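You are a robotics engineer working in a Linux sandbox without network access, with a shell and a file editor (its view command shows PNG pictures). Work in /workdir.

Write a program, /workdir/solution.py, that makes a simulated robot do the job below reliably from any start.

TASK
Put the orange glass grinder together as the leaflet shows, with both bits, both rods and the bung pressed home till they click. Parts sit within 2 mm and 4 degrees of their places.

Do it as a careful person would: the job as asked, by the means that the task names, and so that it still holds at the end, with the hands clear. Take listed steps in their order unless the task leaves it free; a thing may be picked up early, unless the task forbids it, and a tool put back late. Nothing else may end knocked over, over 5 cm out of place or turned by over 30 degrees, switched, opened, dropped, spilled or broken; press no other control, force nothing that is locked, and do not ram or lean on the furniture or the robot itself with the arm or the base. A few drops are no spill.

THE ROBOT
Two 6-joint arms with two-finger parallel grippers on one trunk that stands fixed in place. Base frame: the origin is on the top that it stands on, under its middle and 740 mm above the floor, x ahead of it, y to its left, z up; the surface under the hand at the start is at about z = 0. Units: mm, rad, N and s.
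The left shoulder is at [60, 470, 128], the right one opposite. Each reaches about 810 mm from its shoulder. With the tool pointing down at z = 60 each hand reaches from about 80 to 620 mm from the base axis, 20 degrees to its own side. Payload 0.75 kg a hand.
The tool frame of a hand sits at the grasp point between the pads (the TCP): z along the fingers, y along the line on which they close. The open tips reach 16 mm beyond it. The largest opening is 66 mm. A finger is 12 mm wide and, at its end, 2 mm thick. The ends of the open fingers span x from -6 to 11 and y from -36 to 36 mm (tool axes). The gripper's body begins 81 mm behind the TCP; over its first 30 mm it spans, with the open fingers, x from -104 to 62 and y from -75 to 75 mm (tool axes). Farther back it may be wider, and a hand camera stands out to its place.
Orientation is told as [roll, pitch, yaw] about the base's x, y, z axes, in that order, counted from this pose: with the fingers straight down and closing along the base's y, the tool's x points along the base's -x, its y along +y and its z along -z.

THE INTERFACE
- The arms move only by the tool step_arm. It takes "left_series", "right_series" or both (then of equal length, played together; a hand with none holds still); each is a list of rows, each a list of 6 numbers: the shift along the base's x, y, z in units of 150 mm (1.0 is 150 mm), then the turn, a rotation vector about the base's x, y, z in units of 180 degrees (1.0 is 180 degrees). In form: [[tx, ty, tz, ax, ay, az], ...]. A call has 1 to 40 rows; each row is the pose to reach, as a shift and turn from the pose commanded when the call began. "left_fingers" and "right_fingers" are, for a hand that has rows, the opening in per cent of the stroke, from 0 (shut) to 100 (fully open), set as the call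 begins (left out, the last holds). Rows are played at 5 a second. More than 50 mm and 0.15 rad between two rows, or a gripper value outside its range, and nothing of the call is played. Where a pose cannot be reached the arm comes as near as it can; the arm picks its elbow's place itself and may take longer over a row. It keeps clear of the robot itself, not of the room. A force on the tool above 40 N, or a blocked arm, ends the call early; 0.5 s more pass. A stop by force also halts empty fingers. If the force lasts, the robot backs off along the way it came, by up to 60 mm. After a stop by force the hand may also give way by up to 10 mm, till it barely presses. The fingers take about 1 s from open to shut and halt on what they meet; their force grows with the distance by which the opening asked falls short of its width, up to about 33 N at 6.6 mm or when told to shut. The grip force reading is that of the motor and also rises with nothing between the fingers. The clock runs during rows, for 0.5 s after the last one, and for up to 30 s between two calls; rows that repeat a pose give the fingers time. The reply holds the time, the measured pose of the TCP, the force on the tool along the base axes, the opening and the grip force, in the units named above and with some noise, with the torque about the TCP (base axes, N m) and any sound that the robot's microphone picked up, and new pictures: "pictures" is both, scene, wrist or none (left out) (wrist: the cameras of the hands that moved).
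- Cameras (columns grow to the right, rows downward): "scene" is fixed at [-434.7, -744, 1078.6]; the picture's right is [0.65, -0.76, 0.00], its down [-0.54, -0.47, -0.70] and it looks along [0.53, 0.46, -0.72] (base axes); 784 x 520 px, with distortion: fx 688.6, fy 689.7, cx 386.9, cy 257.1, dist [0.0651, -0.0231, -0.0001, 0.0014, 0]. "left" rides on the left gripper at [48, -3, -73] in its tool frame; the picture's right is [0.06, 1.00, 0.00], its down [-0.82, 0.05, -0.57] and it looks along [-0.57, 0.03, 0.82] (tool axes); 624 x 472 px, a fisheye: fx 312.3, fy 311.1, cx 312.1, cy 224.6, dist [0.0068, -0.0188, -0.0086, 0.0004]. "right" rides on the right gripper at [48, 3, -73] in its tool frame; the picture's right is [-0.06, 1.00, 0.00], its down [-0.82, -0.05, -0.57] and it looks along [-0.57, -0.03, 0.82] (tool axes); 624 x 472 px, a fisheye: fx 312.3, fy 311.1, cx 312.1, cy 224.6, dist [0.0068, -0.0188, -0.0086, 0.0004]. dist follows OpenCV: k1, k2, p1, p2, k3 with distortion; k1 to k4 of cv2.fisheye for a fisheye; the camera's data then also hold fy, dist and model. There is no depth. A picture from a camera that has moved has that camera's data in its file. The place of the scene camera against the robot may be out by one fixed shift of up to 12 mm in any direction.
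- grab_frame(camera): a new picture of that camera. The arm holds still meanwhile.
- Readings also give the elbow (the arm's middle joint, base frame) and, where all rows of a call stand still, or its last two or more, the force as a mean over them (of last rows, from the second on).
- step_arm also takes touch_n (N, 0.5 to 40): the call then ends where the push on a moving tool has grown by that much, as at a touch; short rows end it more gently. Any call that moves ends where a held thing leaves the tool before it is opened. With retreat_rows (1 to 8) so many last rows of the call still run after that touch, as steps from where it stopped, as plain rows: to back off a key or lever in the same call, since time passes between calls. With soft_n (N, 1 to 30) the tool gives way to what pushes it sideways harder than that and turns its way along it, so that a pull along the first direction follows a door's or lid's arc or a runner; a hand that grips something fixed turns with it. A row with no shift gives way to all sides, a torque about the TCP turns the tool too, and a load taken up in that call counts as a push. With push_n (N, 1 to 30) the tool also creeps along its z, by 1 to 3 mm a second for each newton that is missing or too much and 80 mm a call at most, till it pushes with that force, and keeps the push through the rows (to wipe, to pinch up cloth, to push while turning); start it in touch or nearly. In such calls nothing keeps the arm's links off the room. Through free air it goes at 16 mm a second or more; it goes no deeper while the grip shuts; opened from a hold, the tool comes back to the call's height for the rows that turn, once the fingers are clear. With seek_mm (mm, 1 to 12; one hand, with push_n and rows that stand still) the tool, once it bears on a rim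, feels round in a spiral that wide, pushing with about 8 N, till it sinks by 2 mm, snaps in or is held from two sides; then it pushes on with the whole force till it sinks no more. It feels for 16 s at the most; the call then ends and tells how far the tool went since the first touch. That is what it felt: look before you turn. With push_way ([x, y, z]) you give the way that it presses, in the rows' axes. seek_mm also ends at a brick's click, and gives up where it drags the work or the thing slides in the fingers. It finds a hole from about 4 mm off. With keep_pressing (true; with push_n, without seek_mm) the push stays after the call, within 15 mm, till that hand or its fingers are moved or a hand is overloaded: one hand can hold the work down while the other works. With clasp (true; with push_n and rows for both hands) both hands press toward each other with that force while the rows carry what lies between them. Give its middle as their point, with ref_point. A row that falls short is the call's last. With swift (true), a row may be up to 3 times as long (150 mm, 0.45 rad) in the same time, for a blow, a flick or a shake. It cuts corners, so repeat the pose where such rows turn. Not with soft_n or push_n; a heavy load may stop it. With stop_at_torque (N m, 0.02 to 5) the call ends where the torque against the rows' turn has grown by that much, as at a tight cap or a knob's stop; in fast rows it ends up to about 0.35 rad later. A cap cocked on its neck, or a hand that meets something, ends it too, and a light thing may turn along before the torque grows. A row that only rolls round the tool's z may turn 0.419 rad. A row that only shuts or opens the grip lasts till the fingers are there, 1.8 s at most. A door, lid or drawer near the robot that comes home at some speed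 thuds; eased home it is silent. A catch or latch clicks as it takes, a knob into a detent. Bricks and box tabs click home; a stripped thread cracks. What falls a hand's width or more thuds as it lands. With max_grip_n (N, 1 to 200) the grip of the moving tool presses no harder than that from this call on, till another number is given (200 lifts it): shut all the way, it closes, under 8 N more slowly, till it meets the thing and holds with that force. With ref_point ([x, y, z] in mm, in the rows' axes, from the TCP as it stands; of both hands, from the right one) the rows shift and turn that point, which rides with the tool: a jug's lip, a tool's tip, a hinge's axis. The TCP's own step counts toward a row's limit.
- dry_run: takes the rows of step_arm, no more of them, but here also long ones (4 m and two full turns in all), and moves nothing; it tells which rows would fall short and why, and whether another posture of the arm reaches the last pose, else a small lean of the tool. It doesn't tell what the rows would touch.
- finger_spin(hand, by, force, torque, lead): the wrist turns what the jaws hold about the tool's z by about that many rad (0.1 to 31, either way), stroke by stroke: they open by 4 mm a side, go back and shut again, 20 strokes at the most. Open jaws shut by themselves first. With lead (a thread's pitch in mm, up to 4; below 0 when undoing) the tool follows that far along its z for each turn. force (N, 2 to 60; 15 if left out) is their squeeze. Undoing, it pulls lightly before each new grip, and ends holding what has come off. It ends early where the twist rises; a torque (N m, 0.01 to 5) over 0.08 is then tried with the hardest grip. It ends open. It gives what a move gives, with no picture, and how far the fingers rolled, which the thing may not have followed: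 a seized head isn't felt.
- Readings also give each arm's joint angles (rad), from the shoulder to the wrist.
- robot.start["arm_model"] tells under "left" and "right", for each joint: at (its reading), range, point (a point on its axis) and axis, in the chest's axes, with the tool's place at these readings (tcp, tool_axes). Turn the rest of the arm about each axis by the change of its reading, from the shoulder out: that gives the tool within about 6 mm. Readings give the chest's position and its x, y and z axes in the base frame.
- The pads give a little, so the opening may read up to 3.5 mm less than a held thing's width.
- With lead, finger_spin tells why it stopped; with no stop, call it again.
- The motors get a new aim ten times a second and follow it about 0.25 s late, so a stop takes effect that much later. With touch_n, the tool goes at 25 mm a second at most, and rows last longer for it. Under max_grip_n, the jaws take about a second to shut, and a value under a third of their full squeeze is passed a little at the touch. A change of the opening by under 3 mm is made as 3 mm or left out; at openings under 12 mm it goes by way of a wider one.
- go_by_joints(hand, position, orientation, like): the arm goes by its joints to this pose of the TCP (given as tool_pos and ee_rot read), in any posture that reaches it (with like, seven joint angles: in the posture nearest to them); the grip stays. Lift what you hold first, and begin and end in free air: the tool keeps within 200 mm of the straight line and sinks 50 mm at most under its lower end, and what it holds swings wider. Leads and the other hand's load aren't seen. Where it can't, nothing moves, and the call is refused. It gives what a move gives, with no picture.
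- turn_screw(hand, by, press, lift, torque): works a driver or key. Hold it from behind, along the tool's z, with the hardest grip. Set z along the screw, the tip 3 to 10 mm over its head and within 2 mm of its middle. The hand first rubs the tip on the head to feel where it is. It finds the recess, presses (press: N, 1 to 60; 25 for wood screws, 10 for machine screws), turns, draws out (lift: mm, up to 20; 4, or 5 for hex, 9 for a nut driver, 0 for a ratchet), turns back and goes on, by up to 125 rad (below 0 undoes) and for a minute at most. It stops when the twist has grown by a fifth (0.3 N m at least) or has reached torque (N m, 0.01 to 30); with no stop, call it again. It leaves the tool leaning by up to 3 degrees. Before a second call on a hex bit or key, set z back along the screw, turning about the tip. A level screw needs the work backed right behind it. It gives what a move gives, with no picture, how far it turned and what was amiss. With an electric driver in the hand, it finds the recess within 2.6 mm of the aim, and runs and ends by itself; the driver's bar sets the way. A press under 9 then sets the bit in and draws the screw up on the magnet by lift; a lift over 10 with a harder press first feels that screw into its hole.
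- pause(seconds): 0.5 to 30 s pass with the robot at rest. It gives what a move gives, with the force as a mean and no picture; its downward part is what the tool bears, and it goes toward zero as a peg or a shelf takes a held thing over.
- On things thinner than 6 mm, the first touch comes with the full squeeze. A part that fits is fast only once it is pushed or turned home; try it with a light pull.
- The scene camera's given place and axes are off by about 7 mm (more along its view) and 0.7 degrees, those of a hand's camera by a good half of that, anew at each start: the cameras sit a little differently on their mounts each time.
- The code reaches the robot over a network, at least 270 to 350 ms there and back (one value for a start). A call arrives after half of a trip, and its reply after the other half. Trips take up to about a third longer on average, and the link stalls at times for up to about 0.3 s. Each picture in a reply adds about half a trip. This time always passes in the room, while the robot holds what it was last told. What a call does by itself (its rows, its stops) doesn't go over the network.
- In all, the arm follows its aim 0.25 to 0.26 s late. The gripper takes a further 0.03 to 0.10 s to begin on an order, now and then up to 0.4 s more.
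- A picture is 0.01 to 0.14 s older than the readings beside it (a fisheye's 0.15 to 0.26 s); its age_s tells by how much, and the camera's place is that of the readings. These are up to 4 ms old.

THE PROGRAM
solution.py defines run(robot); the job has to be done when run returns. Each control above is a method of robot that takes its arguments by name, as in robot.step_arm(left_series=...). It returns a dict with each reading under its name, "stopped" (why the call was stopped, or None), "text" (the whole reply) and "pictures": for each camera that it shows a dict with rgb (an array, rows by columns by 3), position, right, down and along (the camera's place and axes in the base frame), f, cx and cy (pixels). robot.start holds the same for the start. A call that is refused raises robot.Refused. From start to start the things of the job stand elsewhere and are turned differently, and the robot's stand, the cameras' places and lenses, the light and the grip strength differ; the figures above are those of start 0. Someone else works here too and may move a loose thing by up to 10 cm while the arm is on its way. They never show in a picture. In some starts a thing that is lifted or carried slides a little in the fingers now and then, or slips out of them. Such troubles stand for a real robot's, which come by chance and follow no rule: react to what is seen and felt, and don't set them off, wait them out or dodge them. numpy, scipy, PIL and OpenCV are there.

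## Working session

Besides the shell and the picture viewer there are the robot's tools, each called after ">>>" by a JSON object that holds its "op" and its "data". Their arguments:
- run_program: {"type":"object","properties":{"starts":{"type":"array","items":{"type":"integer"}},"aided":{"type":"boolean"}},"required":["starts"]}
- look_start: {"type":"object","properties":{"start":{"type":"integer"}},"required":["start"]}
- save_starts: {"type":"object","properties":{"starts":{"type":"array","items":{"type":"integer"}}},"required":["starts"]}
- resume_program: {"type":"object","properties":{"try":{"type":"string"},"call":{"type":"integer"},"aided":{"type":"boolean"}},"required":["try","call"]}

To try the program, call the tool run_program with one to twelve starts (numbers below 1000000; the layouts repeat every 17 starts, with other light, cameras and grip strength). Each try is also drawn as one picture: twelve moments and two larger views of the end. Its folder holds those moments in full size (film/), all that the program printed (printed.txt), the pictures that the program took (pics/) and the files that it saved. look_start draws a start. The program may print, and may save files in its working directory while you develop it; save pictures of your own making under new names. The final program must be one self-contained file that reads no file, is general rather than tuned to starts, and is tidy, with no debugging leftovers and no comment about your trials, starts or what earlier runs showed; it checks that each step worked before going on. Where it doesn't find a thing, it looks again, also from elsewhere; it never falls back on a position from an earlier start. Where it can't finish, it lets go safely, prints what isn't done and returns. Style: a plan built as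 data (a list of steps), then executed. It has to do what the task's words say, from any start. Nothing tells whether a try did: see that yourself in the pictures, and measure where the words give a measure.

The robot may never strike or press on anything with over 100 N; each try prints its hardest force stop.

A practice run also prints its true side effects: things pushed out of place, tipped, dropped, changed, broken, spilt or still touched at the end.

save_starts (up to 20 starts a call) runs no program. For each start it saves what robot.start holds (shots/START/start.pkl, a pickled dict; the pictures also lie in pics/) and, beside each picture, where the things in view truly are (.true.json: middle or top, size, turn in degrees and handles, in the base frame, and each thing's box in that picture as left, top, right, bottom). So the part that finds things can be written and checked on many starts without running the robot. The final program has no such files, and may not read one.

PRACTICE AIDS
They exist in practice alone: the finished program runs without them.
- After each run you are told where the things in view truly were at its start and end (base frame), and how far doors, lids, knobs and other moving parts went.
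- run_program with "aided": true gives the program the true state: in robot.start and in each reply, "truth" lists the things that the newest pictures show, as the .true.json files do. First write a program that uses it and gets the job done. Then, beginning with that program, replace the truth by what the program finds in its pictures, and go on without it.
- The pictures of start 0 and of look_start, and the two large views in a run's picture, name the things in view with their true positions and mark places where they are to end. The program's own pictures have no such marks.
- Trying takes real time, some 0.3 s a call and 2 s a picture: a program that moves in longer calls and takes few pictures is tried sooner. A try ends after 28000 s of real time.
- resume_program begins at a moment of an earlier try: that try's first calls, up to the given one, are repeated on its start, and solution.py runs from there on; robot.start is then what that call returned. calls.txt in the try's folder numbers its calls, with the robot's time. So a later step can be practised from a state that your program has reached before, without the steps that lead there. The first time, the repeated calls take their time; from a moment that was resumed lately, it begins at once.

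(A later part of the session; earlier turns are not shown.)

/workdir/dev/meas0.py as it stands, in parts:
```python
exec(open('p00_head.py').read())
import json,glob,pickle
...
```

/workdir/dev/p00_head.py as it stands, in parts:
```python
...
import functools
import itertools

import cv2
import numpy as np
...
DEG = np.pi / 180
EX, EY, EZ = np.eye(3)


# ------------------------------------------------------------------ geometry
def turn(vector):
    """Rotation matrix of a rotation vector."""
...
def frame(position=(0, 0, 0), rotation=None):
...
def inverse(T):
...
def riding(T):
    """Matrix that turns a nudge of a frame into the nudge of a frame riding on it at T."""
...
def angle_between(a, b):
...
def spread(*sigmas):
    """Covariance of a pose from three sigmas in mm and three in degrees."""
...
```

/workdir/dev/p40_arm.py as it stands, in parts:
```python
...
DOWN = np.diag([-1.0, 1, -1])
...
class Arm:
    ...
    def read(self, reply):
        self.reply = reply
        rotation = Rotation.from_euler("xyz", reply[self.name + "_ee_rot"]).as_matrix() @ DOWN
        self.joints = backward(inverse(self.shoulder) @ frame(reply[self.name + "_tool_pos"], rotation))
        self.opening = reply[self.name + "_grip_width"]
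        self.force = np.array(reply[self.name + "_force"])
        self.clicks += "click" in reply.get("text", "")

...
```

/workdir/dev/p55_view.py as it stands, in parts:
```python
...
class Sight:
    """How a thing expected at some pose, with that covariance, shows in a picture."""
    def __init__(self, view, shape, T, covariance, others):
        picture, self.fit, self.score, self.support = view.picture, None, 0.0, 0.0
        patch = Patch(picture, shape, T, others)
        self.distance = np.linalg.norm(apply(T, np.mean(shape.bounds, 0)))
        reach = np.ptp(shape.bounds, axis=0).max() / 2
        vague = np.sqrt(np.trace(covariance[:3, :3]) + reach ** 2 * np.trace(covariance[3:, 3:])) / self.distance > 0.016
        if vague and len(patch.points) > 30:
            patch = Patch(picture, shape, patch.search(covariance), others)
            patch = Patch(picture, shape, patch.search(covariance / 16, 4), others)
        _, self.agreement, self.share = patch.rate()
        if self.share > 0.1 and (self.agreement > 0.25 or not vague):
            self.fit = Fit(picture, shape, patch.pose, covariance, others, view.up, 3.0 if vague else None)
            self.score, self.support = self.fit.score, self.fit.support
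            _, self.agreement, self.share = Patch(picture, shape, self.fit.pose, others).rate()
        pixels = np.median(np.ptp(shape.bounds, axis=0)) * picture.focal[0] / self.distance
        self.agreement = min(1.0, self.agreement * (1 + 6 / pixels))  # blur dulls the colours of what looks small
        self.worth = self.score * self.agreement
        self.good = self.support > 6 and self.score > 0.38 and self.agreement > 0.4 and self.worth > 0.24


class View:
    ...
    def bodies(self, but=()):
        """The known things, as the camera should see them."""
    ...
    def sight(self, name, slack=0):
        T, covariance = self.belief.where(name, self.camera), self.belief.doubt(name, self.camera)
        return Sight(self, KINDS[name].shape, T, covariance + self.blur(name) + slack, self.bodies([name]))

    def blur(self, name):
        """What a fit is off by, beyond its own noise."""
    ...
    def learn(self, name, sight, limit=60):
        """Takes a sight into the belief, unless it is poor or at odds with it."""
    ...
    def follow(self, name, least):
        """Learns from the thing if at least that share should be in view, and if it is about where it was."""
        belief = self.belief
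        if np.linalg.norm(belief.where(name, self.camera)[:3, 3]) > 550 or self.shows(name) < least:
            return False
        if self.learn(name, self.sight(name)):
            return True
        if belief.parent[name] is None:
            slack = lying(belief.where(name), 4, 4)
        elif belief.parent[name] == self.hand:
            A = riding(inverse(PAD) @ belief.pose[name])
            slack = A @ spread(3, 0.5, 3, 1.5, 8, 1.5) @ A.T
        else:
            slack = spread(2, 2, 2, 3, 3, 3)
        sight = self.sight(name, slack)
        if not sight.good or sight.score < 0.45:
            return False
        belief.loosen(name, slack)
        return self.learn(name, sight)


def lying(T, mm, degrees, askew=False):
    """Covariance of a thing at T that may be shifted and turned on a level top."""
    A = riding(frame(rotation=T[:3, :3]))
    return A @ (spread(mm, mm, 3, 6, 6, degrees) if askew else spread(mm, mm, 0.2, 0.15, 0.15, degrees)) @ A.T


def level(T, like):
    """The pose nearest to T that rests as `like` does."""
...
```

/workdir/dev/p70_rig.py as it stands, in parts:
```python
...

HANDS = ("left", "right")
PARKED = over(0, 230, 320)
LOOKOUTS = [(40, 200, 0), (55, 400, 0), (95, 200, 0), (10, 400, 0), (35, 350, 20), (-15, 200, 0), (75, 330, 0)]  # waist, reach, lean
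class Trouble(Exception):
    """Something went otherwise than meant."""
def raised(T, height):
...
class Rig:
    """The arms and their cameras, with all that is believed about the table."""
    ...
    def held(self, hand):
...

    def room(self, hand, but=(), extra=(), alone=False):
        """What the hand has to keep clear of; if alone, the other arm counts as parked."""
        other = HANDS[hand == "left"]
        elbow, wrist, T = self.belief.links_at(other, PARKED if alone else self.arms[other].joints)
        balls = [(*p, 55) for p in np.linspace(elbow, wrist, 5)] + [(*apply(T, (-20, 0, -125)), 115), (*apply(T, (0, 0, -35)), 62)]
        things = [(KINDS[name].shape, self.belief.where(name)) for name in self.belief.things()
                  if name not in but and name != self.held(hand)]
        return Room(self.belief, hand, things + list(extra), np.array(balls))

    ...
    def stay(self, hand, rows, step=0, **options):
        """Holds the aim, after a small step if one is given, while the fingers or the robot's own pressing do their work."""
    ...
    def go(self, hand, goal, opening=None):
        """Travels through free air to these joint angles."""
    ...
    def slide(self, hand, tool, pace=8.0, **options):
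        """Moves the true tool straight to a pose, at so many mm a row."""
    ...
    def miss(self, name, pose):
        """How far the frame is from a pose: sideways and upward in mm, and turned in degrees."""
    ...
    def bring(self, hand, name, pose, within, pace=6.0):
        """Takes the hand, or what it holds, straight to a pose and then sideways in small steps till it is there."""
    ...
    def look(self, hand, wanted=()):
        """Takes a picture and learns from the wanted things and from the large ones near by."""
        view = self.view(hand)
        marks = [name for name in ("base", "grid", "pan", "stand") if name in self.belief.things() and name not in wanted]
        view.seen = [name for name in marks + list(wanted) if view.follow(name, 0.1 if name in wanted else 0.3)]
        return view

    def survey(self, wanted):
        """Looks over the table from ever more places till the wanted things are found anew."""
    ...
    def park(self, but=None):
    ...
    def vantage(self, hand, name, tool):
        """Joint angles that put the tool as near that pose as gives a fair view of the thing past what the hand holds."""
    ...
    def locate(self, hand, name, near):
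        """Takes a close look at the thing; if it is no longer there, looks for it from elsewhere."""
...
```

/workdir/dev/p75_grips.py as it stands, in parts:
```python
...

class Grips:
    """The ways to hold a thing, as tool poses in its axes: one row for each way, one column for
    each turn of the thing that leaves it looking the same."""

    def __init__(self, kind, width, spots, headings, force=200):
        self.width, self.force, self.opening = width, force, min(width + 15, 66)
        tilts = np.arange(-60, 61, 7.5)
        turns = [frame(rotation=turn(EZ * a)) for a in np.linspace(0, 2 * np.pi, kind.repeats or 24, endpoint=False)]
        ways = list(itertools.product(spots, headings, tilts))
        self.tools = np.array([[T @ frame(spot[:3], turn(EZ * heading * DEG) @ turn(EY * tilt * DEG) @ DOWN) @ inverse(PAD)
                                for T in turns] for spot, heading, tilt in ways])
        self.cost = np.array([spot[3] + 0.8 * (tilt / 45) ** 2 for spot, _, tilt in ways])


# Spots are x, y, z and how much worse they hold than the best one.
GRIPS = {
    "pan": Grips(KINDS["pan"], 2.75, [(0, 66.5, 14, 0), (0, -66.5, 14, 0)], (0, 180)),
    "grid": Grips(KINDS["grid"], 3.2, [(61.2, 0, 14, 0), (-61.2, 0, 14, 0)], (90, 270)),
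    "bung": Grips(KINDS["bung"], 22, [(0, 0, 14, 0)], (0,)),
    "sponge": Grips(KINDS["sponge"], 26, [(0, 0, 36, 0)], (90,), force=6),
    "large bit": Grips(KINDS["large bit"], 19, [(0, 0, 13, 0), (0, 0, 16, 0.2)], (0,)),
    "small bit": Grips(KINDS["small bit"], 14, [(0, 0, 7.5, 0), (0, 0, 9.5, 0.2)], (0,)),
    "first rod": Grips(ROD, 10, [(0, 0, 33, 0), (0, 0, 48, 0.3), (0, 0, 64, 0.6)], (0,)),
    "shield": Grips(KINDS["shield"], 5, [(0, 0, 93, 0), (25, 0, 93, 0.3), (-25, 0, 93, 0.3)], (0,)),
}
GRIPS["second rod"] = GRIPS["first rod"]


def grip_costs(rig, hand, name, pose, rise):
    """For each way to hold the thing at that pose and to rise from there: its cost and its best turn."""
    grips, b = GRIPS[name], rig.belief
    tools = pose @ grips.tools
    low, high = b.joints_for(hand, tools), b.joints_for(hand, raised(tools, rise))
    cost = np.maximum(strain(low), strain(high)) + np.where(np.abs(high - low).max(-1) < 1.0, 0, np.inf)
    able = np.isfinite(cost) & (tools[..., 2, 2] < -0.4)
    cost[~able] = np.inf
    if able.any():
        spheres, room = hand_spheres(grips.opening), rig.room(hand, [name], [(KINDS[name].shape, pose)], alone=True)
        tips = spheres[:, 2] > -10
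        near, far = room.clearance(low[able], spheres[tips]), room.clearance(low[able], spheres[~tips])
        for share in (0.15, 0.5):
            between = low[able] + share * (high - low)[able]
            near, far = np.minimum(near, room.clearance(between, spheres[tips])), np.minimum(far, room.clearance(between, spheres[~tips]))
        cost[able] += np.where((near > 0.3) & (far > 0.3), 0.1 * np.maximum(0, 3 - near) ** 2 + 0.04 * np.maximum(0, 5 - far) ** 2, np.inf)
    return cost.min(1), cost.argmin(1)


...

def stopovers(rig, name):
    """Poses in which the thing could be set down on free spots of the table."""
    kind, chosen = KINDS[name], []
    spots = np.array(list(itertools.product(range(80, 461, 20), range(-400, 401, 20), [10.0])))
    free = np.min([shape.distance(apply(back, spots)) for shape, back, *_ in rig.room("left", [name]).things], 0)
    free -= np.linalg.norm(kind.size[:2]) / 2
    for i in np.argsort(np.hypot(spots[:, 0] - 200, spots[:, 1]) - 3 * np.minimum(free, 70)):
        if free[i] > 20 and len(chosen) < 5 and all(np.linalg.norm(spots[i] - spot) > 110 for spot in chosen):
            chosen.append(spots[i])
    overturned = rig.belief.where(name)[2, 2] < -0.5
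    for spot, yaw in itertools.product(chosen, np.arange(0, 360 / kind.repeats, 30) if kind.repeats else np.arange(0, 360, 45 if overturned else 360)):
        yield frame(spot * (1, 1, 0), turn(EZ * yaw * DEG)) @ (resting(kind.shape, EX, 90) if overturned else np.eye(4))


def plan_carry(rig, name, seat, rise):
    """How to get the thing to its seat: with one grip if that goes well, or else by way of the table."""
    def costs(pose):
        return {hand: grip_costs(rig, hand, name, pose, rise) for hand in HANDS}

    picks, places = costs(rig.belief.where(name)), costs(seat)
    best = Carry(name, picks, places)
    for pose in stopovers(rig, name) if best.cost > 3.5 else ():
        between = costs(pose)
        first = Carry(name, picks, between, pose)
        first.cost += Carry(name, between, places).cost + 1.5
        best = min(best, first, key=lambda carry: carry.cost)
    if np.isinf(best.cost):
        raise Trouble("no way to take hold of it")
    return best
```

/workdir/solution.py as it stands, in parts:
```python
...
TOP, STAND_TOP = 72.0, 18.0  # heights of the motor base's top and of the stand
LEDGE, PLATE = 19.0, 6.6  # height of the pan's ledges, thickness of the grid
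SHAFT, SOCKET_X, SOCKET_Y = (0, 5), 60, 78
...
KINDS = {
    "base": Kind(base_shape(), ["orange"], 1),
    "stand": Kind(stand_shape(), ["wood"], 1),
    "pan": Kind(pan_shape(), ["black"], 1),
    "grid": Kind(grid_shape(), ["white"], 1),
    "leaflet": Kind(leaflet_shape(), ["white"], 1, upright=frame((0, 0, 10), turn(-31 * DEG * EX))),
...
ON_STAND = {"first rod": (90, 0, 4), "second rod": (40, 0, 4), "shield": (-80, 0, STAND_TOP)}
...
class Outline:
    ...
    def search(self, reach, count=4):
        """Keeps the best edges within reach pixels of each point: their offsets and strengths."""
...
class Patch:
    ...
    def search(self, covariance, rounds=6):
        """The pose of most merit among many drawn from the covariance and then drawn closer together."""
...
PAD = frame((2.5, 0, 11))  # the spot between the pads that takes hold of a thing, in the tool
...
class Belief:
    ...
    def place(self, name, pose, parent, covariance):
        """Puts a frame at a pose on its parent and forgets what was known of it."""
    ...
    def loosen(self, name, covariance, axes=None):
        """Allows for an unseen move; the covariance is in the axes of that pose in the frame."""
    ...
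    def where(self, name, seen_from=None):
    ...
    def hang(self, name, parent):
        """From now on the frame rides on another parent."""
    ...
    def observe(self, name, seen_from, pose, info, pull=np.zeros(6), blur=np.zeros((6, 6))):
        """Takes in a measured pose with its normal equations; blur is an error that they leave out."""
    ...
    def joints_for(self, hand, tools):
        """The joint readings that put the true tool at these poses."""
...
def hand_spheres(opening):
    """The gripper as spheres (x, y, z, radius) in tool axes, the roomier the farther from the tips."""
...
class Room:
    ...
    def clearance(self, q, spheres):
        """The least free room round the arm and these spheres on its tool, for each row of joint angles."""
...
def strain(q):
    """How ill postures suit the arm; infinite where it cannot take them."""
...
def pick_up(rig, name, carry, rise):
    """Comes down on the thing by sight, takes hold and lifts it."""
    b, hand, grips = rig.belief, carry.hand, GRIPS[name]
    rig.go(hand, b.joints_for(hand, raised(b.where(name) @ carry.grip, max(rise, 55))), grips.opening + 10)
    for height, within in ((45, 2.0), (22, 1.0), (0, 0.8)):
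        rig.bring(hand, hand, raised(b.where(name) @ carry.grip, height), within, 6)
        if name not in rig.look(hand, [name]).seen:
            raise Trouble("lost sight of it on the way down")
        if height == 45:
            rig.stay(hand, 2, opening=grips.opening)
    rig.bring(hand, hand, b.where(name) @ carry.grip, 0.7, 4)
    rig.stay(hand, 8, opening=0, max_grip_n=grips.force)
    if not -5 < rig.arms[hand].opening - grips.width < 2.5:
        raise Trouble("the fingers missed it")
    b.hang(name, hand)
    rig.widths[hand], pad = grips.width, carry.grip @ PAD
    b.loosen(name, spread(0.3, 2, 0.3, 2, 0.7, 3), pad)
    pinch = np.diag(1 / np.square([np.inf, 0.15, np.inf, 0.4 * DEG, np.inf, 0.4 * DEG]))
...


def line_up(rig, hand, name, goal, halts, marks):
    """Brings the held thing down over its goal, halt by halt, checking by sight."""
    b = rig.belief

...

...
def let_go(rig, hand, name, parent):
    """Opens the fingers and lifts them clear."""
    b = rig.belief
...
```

View /workdir/tmp/a.png

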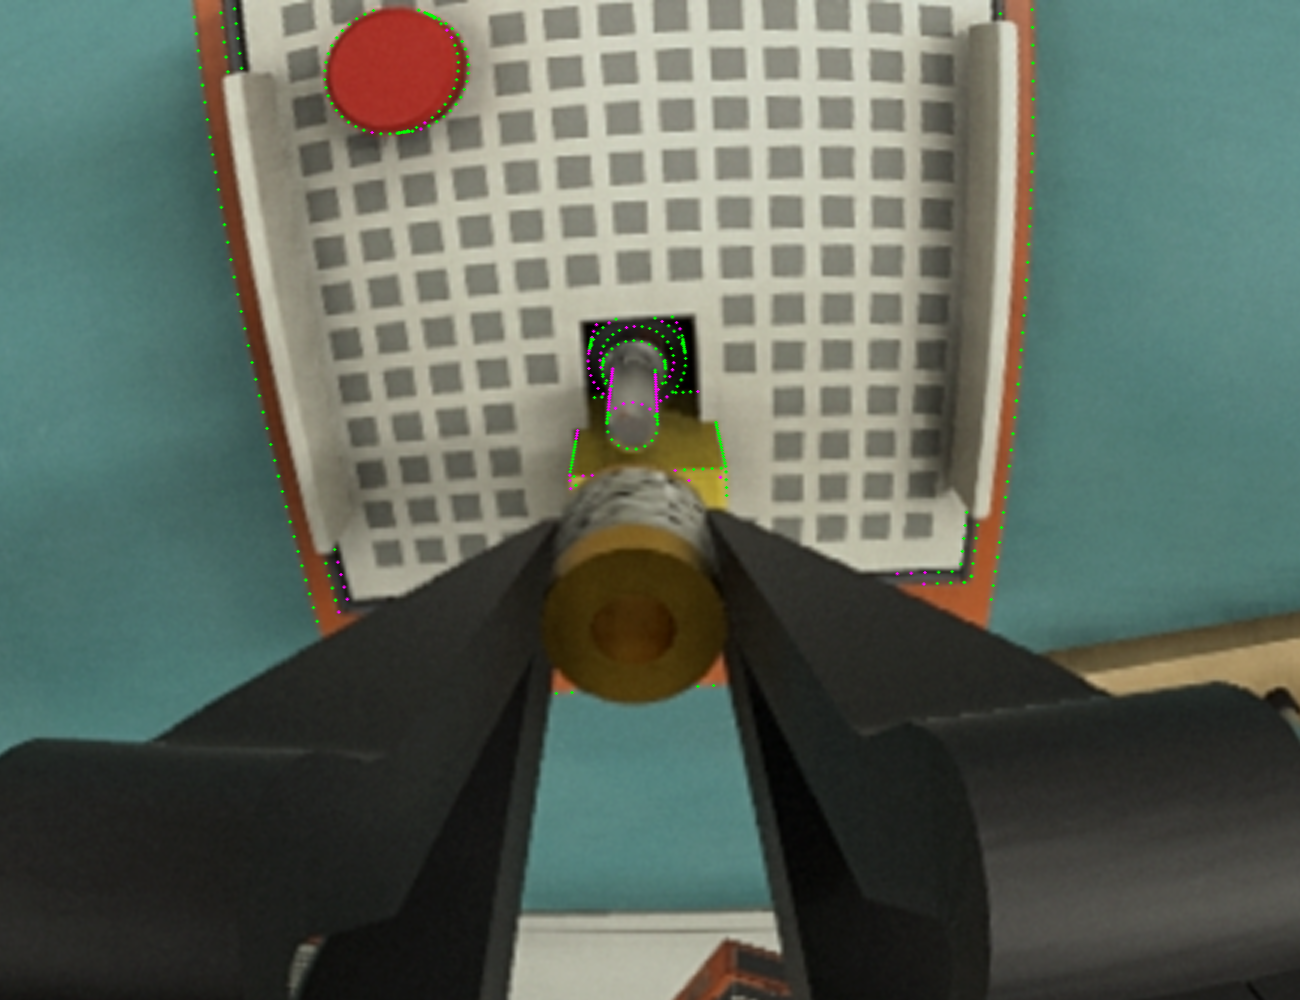

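```bash
cd /workdir/dev && python3 - <<'E'
import re
def sub(f,a,b,n=1):
    s=open(f).read(); assert s.count(a)>=1,(f,a); open(f,'w').write(s.replace(a,b) if n==0 else s.replace(a,b,n))
sub('p40_arm.py','''        self.clicks += "click" in reply.get("text", "")''','''        self.clicks += bool(re.search("heard:.*(snap|click)", reply.get("text", "")))''')
sub('p00_head.py','import itertools\n','import itertools\nimport re\n')
sub('p55_view.py','''        if self.share > 0.1 and (self.agreement > 0.25 or not vague):''','''        if not vague or self.share > 0.1 and self.agreement > 0.25:''')
sub('p55_view.py','''        self.good = self.support > 6 and self.score > 0.38 and self.agreement > 0.4 and self.worth > 0.24
''','''        self.good = self.support > 6 and self.score > 0.38 and self.agreement > 0.4 and self.worth > 0.24
        self.good |= not vague and self.support > 15 and self.score > 0.55
''')
sub('p55_view.py','''        return Sight(self, KINDS[name].shape, T, covariance + self.blur(name) + slack, self.bodies([name]))
''','''        sight = Sight(self, KINDS[name].shape, T, covariance + self.blur(name) + slack, self.bodies([name]))
        if self.belief.parent[name] in HANDS:  # a shiny thing in the hand takes on the colours of what it passes over
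            sight.good |= sight.support > 10 and sight.score > 0.3
        return sight
''')
s=open('p55_view.py').read()
a=s.index('        if self.learn(name, self.sight(name)):'); b=s.index('def lying(')
s=s[:a]+'''        first = self.sight(name)
        if first.score > 0.62 and self.learn(name, first):
            return True
        if belief.parent[name] is None:
            slack = lying(belief.where(name), 4, 4)
        elif belief.parent[name] in HANDS:
            A = riding(inverse(PAD) @ belief.pose[name])
            slack = A @ spread(3, 0.5, 3, 1.5, 8, 1.5) @ A.T
        else:
            slack = spread(2, 2, 2, 3, 3, 3)
        second = self.sight(name, slack)
        if second.score < first.score + 0.1 and self.learn(name, first):
            return True
        if not second.good or second.score < 0.42:
            return False
        belief.loosen(name, slack)
        return self.learn(name, second)


'''+s[b:]
open('p55_view.py','w').write(s)
sub('p70_rig.py','HANDS = ("left", "right")\n','')
sub('p00_head.py','EX, EY, EZ = np.eye(3)\n','EX, EY, EZ = np.eye(3)\nHANDS = ("left", "right")\n')
sub('p70_rig.py','0.1 if name in wanted else 0.3','0.01 if name in wanted else 0.3')
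sub('p70_rig.py','''    def room(self, hand''','''    def holder(self, name):
        parent = self.belief.parent.get(name)
        return parent if parent in HANDS else None

    def room(self, hand''')

s=open('p75_grips.py').read()
s=s[:s.index('class Grips')]+'''class Grips:
    """The ways to hold a thing, as tool poses in its axes: one row for each way, one column for
    each turn of the thing that leaves it looking the same."""

    def __init__(self, kind, width, spots, headings, force=200):
        self.width, self.force, self.opening = width, force, min(width + 15, 66)
        self.turns = np.array([frame(rotation=turn(EZ * a)) for a in np.linspace(0, 2 * np.pi, kind.repeats or 24, endpoint=False)])
        ways = list(itertools.product(spots, headings, np.arange(-60, 61, 7.5)))
        self.tools = np.array([self.turns @ frame(spot[:3], turn(EZ * heading * DEG) @ turn(EY * tilt * DEG) @ DOWN) @ inverse(PAD)
                               for spot, heading, tilt in ways])
        self.cost = np.array([spot[3] + 0.8 * (tilt / 45) ** 2 for spot, _, tilt in ways])

    def fits(self, opening):
        """Whether the fingers stand as wide as they do with the thing between them."""
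        return max(self.width - 5, 0.4 * self.width) < opening < self.width + 2.5


'''+s[s.index('# Spots are'):s.index('def grip_costs')]+'''def grip_costs(rig, hand, name, pose, tools, rise):
    """For each of these ways to hold the thing at that pose and to rise from there: its cost and its best turn."""
    b, tools = rig.belief, pose @ tools
    low, high = b.joints_for(hand, tools), b.joints_for(hand, raised(tools, rise))
    cost = np.maximum(strain(low), strain(high)) + np.where(np.abs(high - low).max(-1) < 1.0, 0, np.inf)
    able = np.isfinite(cost) & (tools[..., 2, 2] < -0.4)
    cost[~able] = np.inf
    if able.any():
        spheres, room = hand_spheres(GRIPS[name].opening), rig.room(hand, [name], [(KINDS[name].shape, pose)], alone=True)
        tips = spheres[:, 2] > -10
        near, far = room.clearance(low[able], spheres[tips]), room.clearance(low[able], spheres[~tips])
        for share in (0.15, 0.5):
            between = low[able] + share * (high - low)[able]
            near, far = np.minimum(near, room.clearance(between, spheres[tips])), np.minimum(far, room.clearance(between, spheres[~tips]))
        cost[able] += np.where((near > -1) & (far > -1), 0.1 * np.maximum(0, 3 - near) ** 2 + 0.04 * np.maximum(0, 5 - far) ** 2, np.inf)
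        cost[able] += 3 * np.maximum(0, 0.5 - np.minimum(near, far))
    return cost.min(1), cost.argmin(1)


# A hand holds a thing with that grip and takes it to a stopover on the table or, if there is none, to its seat;
# there it has that spin about its own axis.
Carry = collections.namedtuple("Carry", "cost hand grip spin stopover")


def best_carry(rig, name, start, goal, rise, stopover=False):
    """The best carry from one pose to another; with no start, that of the hand which holds the thing now."""
    grips, carries = GRIPS[name], []
    for hand in [rig.holder(name)] if start is None else HANDS:
        if start is None:
            tools, costs, first = (grips.turns @ rig.belief.where(hand, name))[None], 0, [0]
        else:
            costs, first = grip_costs(rig, hand, name, start, grips.tools, rise)
            able = np.isfinite(costs)
            tools, costs, first = grips.tools[able], (costs + grips.cost)[able], first[able]
        if len(tools):
            more, last = grip_costs(rig, hand, name, goal, tools, rise)
            way = np.argmin(costs + more)
            grip = tools[way, first[way]]
            carries.append(Carry((costs + more)[way], hand, grip, tools[way, last[way]] @ inverse(grip), goal if stopover else None))
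    return min(carries, key=lambda carry: carry.cost, default=Carry(np.inf, *[None] * 4))


'''+s[s.index('def stopovers'):s.index('def plan_carry')]+'''def plan_carry(rig, name, seat, rise, regrip=False):
    """How to get the thing to its seat: with one grip if that goes well, or else by way of the table."""
    start = None if rig.holder(name) else rig.belief.where(name)
    best = best_carry(rig, name, start, seat, rise)
    best = best._replace(cost=np.inf) if regrip else best
    for pose in stopovers(rig, name) if best.cost > 3.5 else ():
        first = best_carry(rig, name, start, pose, rise, True)
        if first.cost + 1.5 < best.cost:
            first = first._replace(cost=first.cost + 1.5 + min(20, best_carry(rig, name, pose, seat, rise).cost))
            best = min(best, first, key=lambda carry: carry.cost)
    if np.isinf(best.cost):
        raise Trouble("no way to take hold of it")
    return best
'''
open('p75_grips.py','w').write(s)
E
cat > p80_job.py <<'E'


# ------------------------------------------------------------------ the job

# A part goes onto another thing at a seat. It comes straight down and is lined up at the heights `halts`
# above the seat. A light push takes it to within `short` of the seat; if it clicks, it is then pressed home.
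Step = collections.namedtuple("Step", "part onto seat halts short clicks")
PLAN = [
    Step("pan", "base", (0, -15, TOP), (80, 61, 28), 3, False),
    Step("grid", "pan", (0, 0, LEDGE), (60, 42, 13), 3, False),
    Step("bung", "grid", (36, -40, PLATE - 7), (45, 26, 15), 5, True),
    Step("sponge", "grid", (0, 37.5, 3.6 - LEDGE), (65, 42, 28), 3, False),
    Step("large bit", "base", (*SHAFT, TOP + 21.5), (70, 52, 40), 12, True),
    Step("small bit", "base", (*SHAFT, TOP + 43.5), (48, 30, 18), 7, True),
    Step("first rod", "base", (SOCKET_X, SOCKET_Y, TOP - 14), (52, 33, 21), 9, True),
    Step("second rod", "base", (-SOCKET_X, SOCKET_Y, TOP - 14), (52, 33, 21), 9, True),
    Step("shield", "base", (0, SOCKET_Y, TOP + 10), (85, 69, 58), 4, False),
]
ATTEMPTS = 7
DOWNWARD = [0, 0, -1]


def seat_of(rig, step):
    return rig.belief.where(step.onto) @ frame(step.seat)


def pick_up(rig, name, carry, rise):
    """Comes down on the thing by sight, takes hold and lifts it."""
    b, hand, grips = rig.belief, carry.hand, GRIPS[name]
    rig.go(hand, b.joints_for(hand, raised(b.where(name) @ carry.grip, max(rise, 55))), grips.opening + 10)
    for height, within in ((45, 2.0), (22, 1.0), (0, 0.8)):
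        rig.bring(hand, hand, raised(b.where(name) @ carry.grip, height), within, 6)
        if name not in rig.look(hand, [name]).seen:
            raise Trouble("lost sight of it on the way down")
        if height == 45:
            rig.stay(hand, 2, opening=grips.opening)
    rig.bring(hand, hand, b.where(name) @ carry.grip, 0.7, 4)
    rig.stay(hand, 8, opening=0, max_grip_n=grips.force)
    if not grips.fits(rig.arms[hand].opening):
        rig.stay(hand, 6, opening=grips.opening)
        raise Trouble("the fingers missed it")
    b.hang(name, hand)
    rig.widths[hand], pad = grips.width, carry.grip @ PAD
    b.loosen(name, spread(0.3, 2, 0.3, 2, 0.7, 3), pad)
    pinch = np.diag(1 / np.square([np.inf, 0.15, np.inf, 0.4 * DEG, np.inf, 0.4 * DEG]))
    b.observe(name, hand, inverse(carry.grip), riding(pad).T @ pinch @ riding(pad))
    rig.slide(hand, raised(b.where(hand), rise), 6)
    b.loosen(hand, b.BEND)
    check_hold(rig, hand, name, [])


def check_hold(rig, hand, name, marks):
    """Looks at the held thing and the marks, and tells which marks were seen."""
    b = rig.belief
    if not GRIPS[name].fits(rig.arms[hand].opening):
        raise Trouble("it slipped out of the fingers")
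    b.loosen(name, spread(0.15, 0.05, 0.15, 0.1, 0.2, 0.1), b.where(hand, name) @ PAD)
    seen = rig.look(hand, marks + [name]).seen
    if name not in seen:
        print("   not seen in the hand")  #D
    return [mark for mark in marks if mark in seen]


def fetch(rig, step):
    """Takes a close look at the part and picks it up with the hand that suits best."""
    b, name = rig.belief, step.part
    carry = plan_carry(rig, name, seat_of(rig, step), step.halts[0])
    for _ in range(3):
        hand = carry.hand
        rig.park(but=hand)
        rig.locate(hand, name, b.joints_for(hand, b.where(name) @ carry.grip))
        carry = plan_carry(rig, name, seat_of(rig, step), step.halts[0])
        print(name, carry.hand, round(carry.cost, 2), "tilt", round(np.degrees(angle_between(carry.grip[:3, 2], -EZ))), "at", (carry.grip @ PAD)[:3, 3].round(), carry.stopover is not None)  #D
        if carry.hand == hand:
            break
    rig.park(but=carry.hand)
    pick_up(rig, name, carry, step.halts[0])


def line_up(rig, hand, name, goal, halts, marks):
    """Brings the held thing down over its goal, halt by halt, checking by sight."""
    b = rig.belief

    def over_goal():
        return raised(goal(), halts[0]) @ b.where(hand, name)

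    for mark in marks:
        rig.go(hand, rig.vantage(hand, mark, over_goal()))
        if not check_hold(rig, hand, name, [mark]):
            print("   mark not seen")  #D
            rig.locate(hand, "base", rig.arms[hand].joints)
    rig.go(hand, b.joints_for(hand, over_goal()))
    for height in halts:
        within = 2.0 if height == halts[0] else 0.55 if height == halts[-1] else 0.9
        for _ in range(3):
            rig.bring(hand, name, raised(goal(), height), within, 6)
            seen = check_hold(rig, hand, name, marks)
            sideways, _, turned = rig.miss(name, raised(goal(), height))
            if height == halts[-1]: print('   halt', height, seen, np.round(rig.miss(name, raised(goal(), height)), 2))  #D
            if sideways < 0.3 + within and turned < 0.8 + within:
                break


def let_go(rig, hand, name, parent):
    """Opens the fingers and lifts them clear."""
    b = rig.belief
    rig.stay(hand, 6, opening=GRIPS[name].opening)
    b.hang(name, parent)
    b.loosen(name, spread(0.7, 0.7, 1, 1, 1, 1))
    b.loosen(hand, b.BEND)
    rig.slide(hand, raised(b.where(hand), 45), 8)


def set_down(rig, name, carry):
    """Stands the held thing on the table."""
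    pose = carry.stopover @ carry.spin
    line_up(rig, carry.hand, name, lambda: pose, (40, 12), [])
    rig.stay(carry.hand, 14, push_n=3, push_way=DOWNWARD)
    let_go(rig, carry.hand, name, None)


def put_in(rig, step, carry):
    """Takes the held part to its seat and lets go of it there; tells whether it clicked."""
    hand, name, arm = carry.hand, step.part, rig.arms[carry.hand]

    def goal():
        return seat_of(rig, step) @ carry.spin

    def press(rows, force, **options):
        stopped = rig.stay(hand, rows, push_n=force, push_way=DOWNWARD, **options)
        print("   press", force, options, np.round(rig.miss(name, goal()), 2), arm.force, arm.clicks - clicks, (stopped or "")[:50])  #D
        return rig.miss(name, goal())[1]

    line_up(rig, hand, name, goal, step.halts, [step.onto])
    clicks = arm.clicks
    height = press(12 + step.halts[-1] // 4, 5, soft_n=2)
    for _ in range(2):
        if height > step.short and arm.clicks == clicks:
            press(3, 10, seek_mm=3)
            height = press(8 + int(max(height, 0)) // 4, 5, soft_n=2)
    for force in (14, 20, 27) if step.clicks and height <= step.short else ():
        if arm.clicks == clicks:
            height = press(12, force, soft_n=2)
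    if step.clicks:
        press(8, 1)
    if arm.clicks == clicks and height > (1.5 if step.clicks else step.short):
        raise Trouble("it didn't go in")
    let_go(rig, hand, name, step.onto)
    seen = rig.look(hand, [step.onto, name]).seen
    print("   after", seen, np.round(rig.miss(name, goal()), 2))  #D


def back_off(rig):
    """After trouble: notes what has fallen out of the fingers, and lifts the hands clear."""
    b = rig.belief
    for hand in HANDS:
        name = rig.held(hand)
        if name and not GRIPS[name].fits(rig.arms[hand].opening):
            T = level(b.where(name), np.eye(4))
            b.place(name, T, None, lying(T, 30, 30))
        for _ in range(4):
            if rig.room(hand).clearance(rig.arms[hand].joints[None], rig.spheres(hand))[0] < 15:
                rig.slide(hand, raised(b.where(hand), 30), 6)


def do_step(rig, step):
    """Gets one part to its seat, and tries anew where something goes wrong."""
    failures = 0
    for _ in range(ATTEMPTS):
        try:
            back_off(rig)
            if not rig.holder(step.part):
                fetch(rig, step)
                failures = 0
            carry = plan_carry(rig, step.part, seat_of(rig, step), step.halts[0], regrip=failures > 1)
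            failures += 1
            if carry.stopover is not None:
                set_down(rig, step.part, carry)
            else:
                put_in(rig, step, carry)
                return True
        except Trouble as trouble:
            print(f"{step.part}: {trouble}")
    return False


def run(robot):
    rig = Rig(robot)
    rig.survey(set(KINDS) - set(ON_STAND))
    for step in PLAN:
        if not do_step(rig, step):
            print("not done:", step.part)
            break
    else:
        rig.park()
E
./mk.sh x_log.py; python3 -c "import ast;ast.parse(open('/workdir/solution.py').read())"
```

```text
(no output)
```

>>> {"op": "run_program", "data": {"starts": [0,2,4], "aided": true}}

```text
start 0: the program ran to its end; ended at 738 s after 355 calls; force stops 0; side effects: none; picture: runs/016_start0/film.png
truly, at the start (base frame, mm): grinder motor base middle [259.0, -94.0, 63.0], turned -96.0 degrees; grinder water pan middle [176.0, 179.0, 13.0], turned 2.0 degrees; grinder work grid middle [166.0, -284.0, 12.0], turned 79.0 degrees; wick sponge middle [285.0, -490.0, 23.0], turned 141.0 degrees; splash shield middle [429.0, 251.0, 69.0], turned -90.0 degrees; large grinding bit middle [225.0, -410.0, 11.0], turned 141.0 degrees; small grinding bit middle [273.0, -271.0, 15.0], turned -64.0 degrees; filler bung middle [366.0, -235.0, 10.0], turned -137.0 degrees; shield rod middle [430.0, 131.0, 42.0], turned -90.0 degrees; shield rod middle [430.0, 81.0, 42.0], turned -90.0 degrees; grinder leaflet middle [548.0, -292.0, 133.0], turned -95.0 degrees; draining stand middle [429.0, 171.0, 16.0], turned -90.0 degrees
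truly, at the end (base frame, mm): grinder motor base middle [259.0, -94.0, 63.0], turned -96.0 degrees; grinder water pan middle [244.0, -92.0, 85.0], turned -96.0 degrees; grinder work grid middle [243.0, -92.0, 103.0], turned -96.0 degrees; wick sponge middle [280.0, -96.0, 99.0], turned 84.0 degrees; splash shield middle [337.0, -101.0, 133.0], turned -96.0 degrees; large grinding bit middle [264.0, -94.0, 105.0], turned 109.0 degrees; small grinding bit middle [265.0, -95.0, 131.0], turned -91.0 degrees; filler bung middle [200.0, -124.0, 101.0], turned -94.0 degrees; shield rod middle [343.0, -42.0, 96.0], turned -155.0 degrees; shield rod middle [331.0, -161.0, 96.0], turned -100.0 degrees; grinder leaflet middle [548.0, -292.0, 133.0], turned -95.0 degrees
4.41 1.07 8.36]
[125]    halt 15 ['grid'] [0.27 1.71 0.38]
[126]    press 5 {'soft_n': 2} [1.08 5.44 1.75] [1.3 2.  7.1] 0 
[127]    press 10 {'seek_mm': 3} [1.82 0.49 2.44] [-1.4 -1.3  0.7] 1 stopped in row 3 (right hand): it sank and bears a
[128]    press 5 {'soft_n': 2} [1.74 0.53 2.5 ] [-0.4 -3.3  7.3] 1 
[129]    press 1 {} [1.88 0.53 2.62] [ 0.2 -2.   4. ] 1 
[132]    after ['stand', 'grid', 'bung'] [0.65 0.24 2.42]
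[135] sponge right 0.07 tilt 0 at [ 0.  0. 36.] False
[164]    halt 28 ['grid'] [ 0.27 -2.59  0.21]
[165]    press 5 {'soft_n': 2} [ 0.34 -2.57  0.81] [1.3 1.1 8.6] 0 
[168]    after ['grid', 'sponge'] [ 0.06 -0.43  0.44]
[172] large bit right 0.04 tilt 0 at [ 0.  0. 13.] False
[195]    halt 40 [] [0.38 0.21 0.17]
[196]    press 5 {'soft_n': 2} [ 0.09 10.    0.61] [1.9 1.5 8.1] 0 
[197]    press 14 {'soft_n': 2} [0.37 0.87 1.04] [ 0.8 -1.5 18.6] 1 
[198]    press 1 {} [0.34 0.81 0.77] [-2.1 -4.8  3.3] 1 
[201]    after ['grid', 'base'] [ 0.35 -1.5   0.72]
[205] small bit right 0.07 tilt 0 at [0. 0. 8.] False
[229]    halt 18 [] [ 0.36 -2.82  0.22]
[230]    press 5 {'soft_n': 2} [0.25 8.59 0.64] [-0.7 -1.5  6.4] 0 
[231]    press 10 {'seek_mm': 3} [0.37 2.67 1.28] [-0.9  0.9  0.5] 1 stopped in row 3 (right hand): it sank and bears a
[232]    press 5 {'soft_n': 2} [0.44 2.61 1.85] [ 2.1  2.4 15.3] 1 
[233]    press 1 {} [0.38 2.7  1.67] [-0.5 -1.3  4. ] 1 
[236]    after ['grid', 'base'] [0.78 2.3  1.75]
[239] first rod right 0.41 tilt 30 at [ 0.  0. 33.] False
[268]    halt 21 ['base'] [ 0.25 -1.57  0.26]
[269]    press 5 {'soft_n': 2} [ 2.6  13.21  1.35] [-1.2 -3.6  8.1] 0 
[270]    press 10 {'seek_mm': 3} [1.84 1.51 2.17] [-0.3 -0.3  1.3] 0 stopped in row 3 (right hand): it sank and bears a
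[271]    press 5 {'soft_n': 2} [2.85 1.24 2.58] [-2.8 -1.  10.7] 0 
[272]    press 14 {'soft_n': 2} [ 3.42 -0.29  3.28] [-4.4 -4.6 18.1] 1 
[273]    press 1 {} [ 2.07 -0.3   2.71] [ 0.  -0.1  1.7] 1 
[276]    after ['base'] [ 1.9  -1.24  2.57]
[281] second rod left 0.11 tilt 15 at [ 0.  0. 33.] False
[312]    halt 21 ['base'] [ 0.58 -2.05  0.22]
[313]    press 5 {'soft_n': 2} [0.93 1.09 0.39] [-3.3  5.3  2.2] 1 
[314]    press 1 {} [0.7  1.09 0.35] [-8.9 11.3 -0.1] 1 
[317]    after ['grid', 'base', 'second rod'] [0.45 0.94 0.49]
[322] shield left 0.99 tilt 45 at [ 0.  0. 93.] False
[349]    halt 58 [] [ 0.61 -1.91  0.14]
[350]    press 5 {'soft_n': 2} [1.15 0.91 0.17] [  6.3 -12.    9.9] 0 
[353]    after ['grid', 'base', 'shield'] [1.4  0.83 0.2 ]

start 2: the program ran to its end; ended at 742 s after 349 calls; force stops 0; side effects: none; picture: runs/016_start2/film.png
truly, at the start (base frame, mm): grinder motor base middle [194.0, -37.0, 63.0], turned -91.0 degrees; grinder water pan middle [144.0, 277.0, 13.0], turned -91.0 degrees; grinder work grid middle [139.0, -283.0, 12.0], turned -20.0 degrees; wick sponge middle [283.0, -161.0, 23.0], turned -172.0 degrees; splash shield middle [343.0, 319.0, 69.0], turned -84.0 degrees; large grinding bit middle [381.0, -130.0, 11.0], turned -25.0 degrees; small grinding bit middle [313.0, -421.0, 15.0], turned 36.0 degrees; filler bung middle [99.0, 83.0, 10.0], turned 7.0 degrees; shield rod middle [356.0, 200.0, 42.0], turned -84.0 degrees; shield rod middle [361.0, 150.0, 42.0], turned -84.0 degrees; draining stand middle [352.0, 240.0, 16.0], turned -84.0 degrees; grinder leaflet middle [550.0, -119.0, 133.0], turned -93.0 degrees
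truly, at the end (base frame, mm): grinder motor base middle [194.0, -38.0, 63.0], turned -91.0 degrees; grinder water pan middle [178.0, -38.0, 85.0], turned -91.0 degrees; grinder work grid middle [179.0, -37.0, 103.0], turned -91.0 degrees; wick sponge middle [217.0, -38.0, 99.0], turned 89.0 degrees; splash shield middle [272.0, -38.0, 131.0], turned -91.0 degrees; large grinding bit middle [199.0, -38.0, 105.0], turned 94.0 degrees; small grinding bit middle [199.0, -38.0, 131.0], turned 30.0 degrees; filler bung middle [138.0, -73.0, 101.0], turned -47.0 degrees; shield rod middle [308.0, 77.0, 7.0], turned 64.0 degrees; shield rod middle [271.0, -99.0, 96.0], turned -91.0 degrees; draining stand middle [350.0, 243.0, 16.0], turned -84.0 degrees
   halt 15 ['grid'] [ 0.64 -3.2   0.48]
[119]    press 5 {'soft_n': 2} [0.95 3.05 0.58] [-0.2  0.4  6. ] 0 
[120]    press 14 {'soft_n': 2} [ 1.33 -0.51  1.14] [-0.4  1.8 17.2] 1 
[121]    press 1 {} [ 0.59 -0.21  0.68] [-1.7  5.9  7.4] 1 
[124]    after ['grid', 'bung'] [0.35 0.66 0.66]
[128] sponge right 0.08 tilt 8 at [ 0.  0. 36.] False
[153]    halt 28 ['grid'] [ 0.15 -1.14  0.4 ]
[154]    press 5 {'soft_n': 2} [ 1.12 -2.36  0.38] [1.  0.5 8.4] 0 
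[157]    after ['grid', 'sponge'] [ 0.37 -0.11  0.33]
[161] large bit right 0.08 tilt 0 at [ 0.  0. 13.] False
[189]    halt 40 ['base'] [ 0.49 -2.04  0.16]
[190]    press 5 {'soft_n': 2} [0.48 9.99 0.46] [-0.8 -0.6  9.7] 0 
[191]    press 14 {'soft_n': 2} [0.23 1.71 0.98] [-1.2  0.1 21.2] 1 
[192]    press 1 {} [0.37 1.77 0.41] [-2.  -4.3  5.3] 1 
[195]    after ['grid', 'base'] [ 0.71 -0.63  0.08]
[199] small bit right 0.09 tilt 0 at [0. 0. 8.] False
[225]    halt 18 [] [ 0.49 -2.22  0.35]
[226]    press 5 {'soft_n': 2} [0.85 7.37 0.35] [ 0.1  0.7 10. ] 0 
[227]    press 10 {'seek_mm': 3} [0.72 3.38 0.29] [2.7 5.4 4.4] 1 stopped in row 3 (right hand): it sank and bears a
[228]    press 5 {'soft_n': 2} [0.95 2.32 0.72] [ 1.4  3.2 10. ] 1 
[229]    press 1 {} [0.94 2.32 0.72] [0.5 3.5 6.5] 1 
[232]    after ['grid', 'stand', 'base'] [0.54 0.78 0.82]
[237] first rod left 0.23 tilt 23 at [ 0.  0. 33.] False
[258]    halt 21 ['base'] [ 0.53 -5.88  0.35]
[259]    press 5 {'soft_n': 2} [1.08 2.15 0.66] [ 2.  -4.2 10. ] 0 
[260]    press 14 {'soft_n': 2} [1.64 1.99 1.31] [ 1.3 -1.7 15.4] 0 
[261]    press 20 {'soft_n': 2} [1.45 1.01 1.85] [-2.1  6.4 22.8] 1 
[262]    press 1 {} [1.12 0.97 1.18] [-3.2  6.2 10.3] 1 
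[265]    after ['grid', 'base', 'first rod'] [0.22 1.5  0.81]
[270] second rod left 0.03 tilt 0 at [ 0.  0. 33.] False
[302]    halt 21 ['base'] [ 0.18 -1.81  0.25]
[303]    press 5 {'soft_n': 2} [2.2  6.4  0.31] [-2.5  6.2  3.8] 0 
[304]    press 14 {'soft_n': 2} [8.22 0.13 0.49] [-0.9 13.7 10.9] 0 
[305]    press 20 {'soft_n': 2} [ 16.42 -11.05   1.13] [11.8  3.3 25.4] 0 
[306]    press 27 {'soft_n': 2} [ 16.38 -11.69   1.73] [10.4  6.2 32.2] 0 
[307]    press 1 {} [ 16.31 -11.67   0.93] [3.1 6.  6.4] 0 
[310]    after ['base'] [ 16.32 -11.31   0.97]
[315] shield left 0.28 tilt 23 at [ 0.  0. 93.] False
[329]    mark not seen
[343]    halt 58 ['base'] [0.71 2.27 0.32]
[344]    press 5 {'soft_n': 2} [ 0.31 -0.61  1.81] [  6.2 -10.7   7.8] 0 
[347]    after ['grid', 'base', 'shield'] [ 0.68 -0.28  1.43]

start 4: the program ran to its end; ended at 541 s after 196 calls; force stops 0; side effects: none; picture: runs/016_start4/film.png
truly, at the start (base frame, mm): grinder motor base middle [315.0, -50.0, 63.0], turned -90.0 degrees; grinder water pan middle [148.0, 245.0, 13.0], turned 124.0 degrees; grinder work grid middle [56.0, -153.0, 12.0], turned 39.0 degrees; wick sponge middle [305.0, -191.0, 23.0], turned -154.0 degrees; splash shield middle [499.0, 311.0, 69.0], turned -75.0 degrees; large grinding bit middle [437.0, -308.0, 11.0], turned 71.0 degrees; small grinding bit middle [234.0, -249.0, 15.0], turned -123.0 degrees; filler bung middle [229.0, 74.0, 10.0], turned -65.0 degrees; shield rod middle [529.0, 195.0, 42.0], turned -75.0 degrees; shield rod middle [541.0, 146.0, 42.0], turned -75.0 degrees; grinder leaflet middle [597.0, -214.0, 133.0], turned -93.0 degrees; draining stand middle [519.0, 233.0, 16.0], turned -75.0 degrees
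truly, at the end (base frame, mm): grinder motor base middle [314.0, -49.0, 63.0], turned -90.0 degrees; grinder water pan middle [299.0, -50.0, 85.0], turned -90.0 degrees; grinder work grid middle [298.0, -50.0, 103.0], turned -90.0 degrees; wick sponge middle [305.0, -191.0, 23.0], turned -154.0 degrees; splash shield middle [499.0, 311.0, 69.0], turned -75.0 degrees; large grinding bit middle [437.0, -308.0, 11.0], turned 71.0 degrees; small grinding bit middle [234.0, -249.0, 15.0], turned -123.0 degrees; filler bung middle [229.0, 74.0, 10.0], turned -65.0 degrees; shield rod middle [529.0, 195.0, 42.0], turned -75.0 degrees; shield rod middle [541.0, 146.0, 42.0], turned -75.0 degrees; grinder leaflet middle [597.0, -214.0, 133.0], turned -93.0 degrees; draining stand middle [519.0, 233.0, 16.0], turned -75.0 degrees
.9 -7.9  9.6] 0 
[57]    press 10 {'seek_mm': 3} [0.8  7.34 6.86] [ 0.9 -2.8 16.9] 0 
[58]    press 5 {'soft_n': 2} [0.65 7.64 7.67] [0.1 3.9 0.6] 0 
[59]    press 10 {'seek_mm': 3} [0.78 7.51 7.19] [1.3 9.4 3.3] 0 
[60]    press 5 {'soft_n': 2} [1.08 7.17 6.51] [ 4.2 -0.5 13.8] 0 
[60] pan: it didn't go in
[78]    halt 28 ['base'] [ 0.78 -5.08  0.52]
[79]    press 5 {'soft_n': 2} [1.46 6.5  0.64] [-1.5  0.9  9.6] 0 
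[80]    press 10 {'seek_mm': 3} [1.15 4.72 0.69] [-1.7  2.9  0.7] 0 stopped in row 3 (left hand): it sank and bears ag
[81]    press 5 {'soft_n': 2} [1.01 4.86 0.97] [ 1.1 -5.1 13.6] 0 
[82]    press 10 {'seek_mm': 3} [3.81 4.23 5.05] [-9.2 16.1 14.6] 0 
[83]    press 5 {'soft_n': 2} [3.45 4.11 4.79] [-1.8 -0.8 13.8] 0 
[83] pan: it didn't go in
[94]    not seen in the hand
[94]    halt 12 [] [ 0.24 -1.85  0.38]
[100] pan left 0.1 tilt 8 at [  0. -66.  14.] False
[124]    halt 28 ['base'] [ 0.04 -1.23  0.38]
[125]    press 5 {'soft_n': 2} [0.74 0.49 0.07] [ 2.9 -5.3 13.4] 0 
[128]    after ['grid', 'base'] [7.45 2.02 0.73]
[133] grid right 0.27 tilt 0 at [61.  0. 14.] False
[153]    not seen in the hand
[155]    not seen in the hand
[166]    halt 13 ['pan'] [ 0.61 -2.53  0.61]
[167]    press 5 {'soft_n': 2} [0.84 6.3  0.53] [-1.2  3.3  7.1] 0 
[168]    press 10 {'seek_mm': 3} [2.84 7.04 2.02] [-3.2 -3.3 -4. ] 0 stopped in row 3 (right hand): it sank and bears a
[169]    press 5 {'soft_n': 2} [1.04 7.33 2.61] [-0.9 -0.6  3.1] 0 
[170]    press 10 {'seek_mm': 3} [0.59 7.6  3.66] [-10.7  -8.3  10.7] 0 
[171]    press 5 {'soft_n': 2} [0.77 7.61 3.67] [-5.3 -4.   5.6] 0 
[171] grid: it didn't go in
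[177]    not seen in the hand
[179]    not seen in the hand
[181]    not seen in the hand
[184]    not seen in the hand
[188]    not seen in the hand
[188]    halt 13 [] [ 0.39 -0.05  0.45]
[189]    press 5 {'soft_n': 2} [1.18 5.3  0.61] [ 1.   1.5 10.3] 0 
[190]    press 10 {'seek_mm': 3} [1.19 4.78 1.69] [ 1.4 -1.3 14. ] 0 
[191]    press 5 {'soft_n': 2} [1.22 4.88 1.72] [-1.1 -3.7  9.2] 0 
[192]    press 10 {'seek_mm': 3} [4.44 1.95 2.03] [ 8.6 10.  11.9] 0 
[193]    press 5 {'soft_n': 2} [5.31 1.54 1.98] [3.6 3.  5.8] 0 
[196]    after ['pan', 'grid'] [2.28 1.3  2.26]
[196] bung: no way to take hold of it
[196] bung: no way to take hold of it
[196] bung: no way to take hold of it
[196] bung: no way to take hold of it
[196] bung: no way to take hold of it
[196] bung: no way to take hold of it
[196] bung: no way to take hold of it
[196] not done: bung
```

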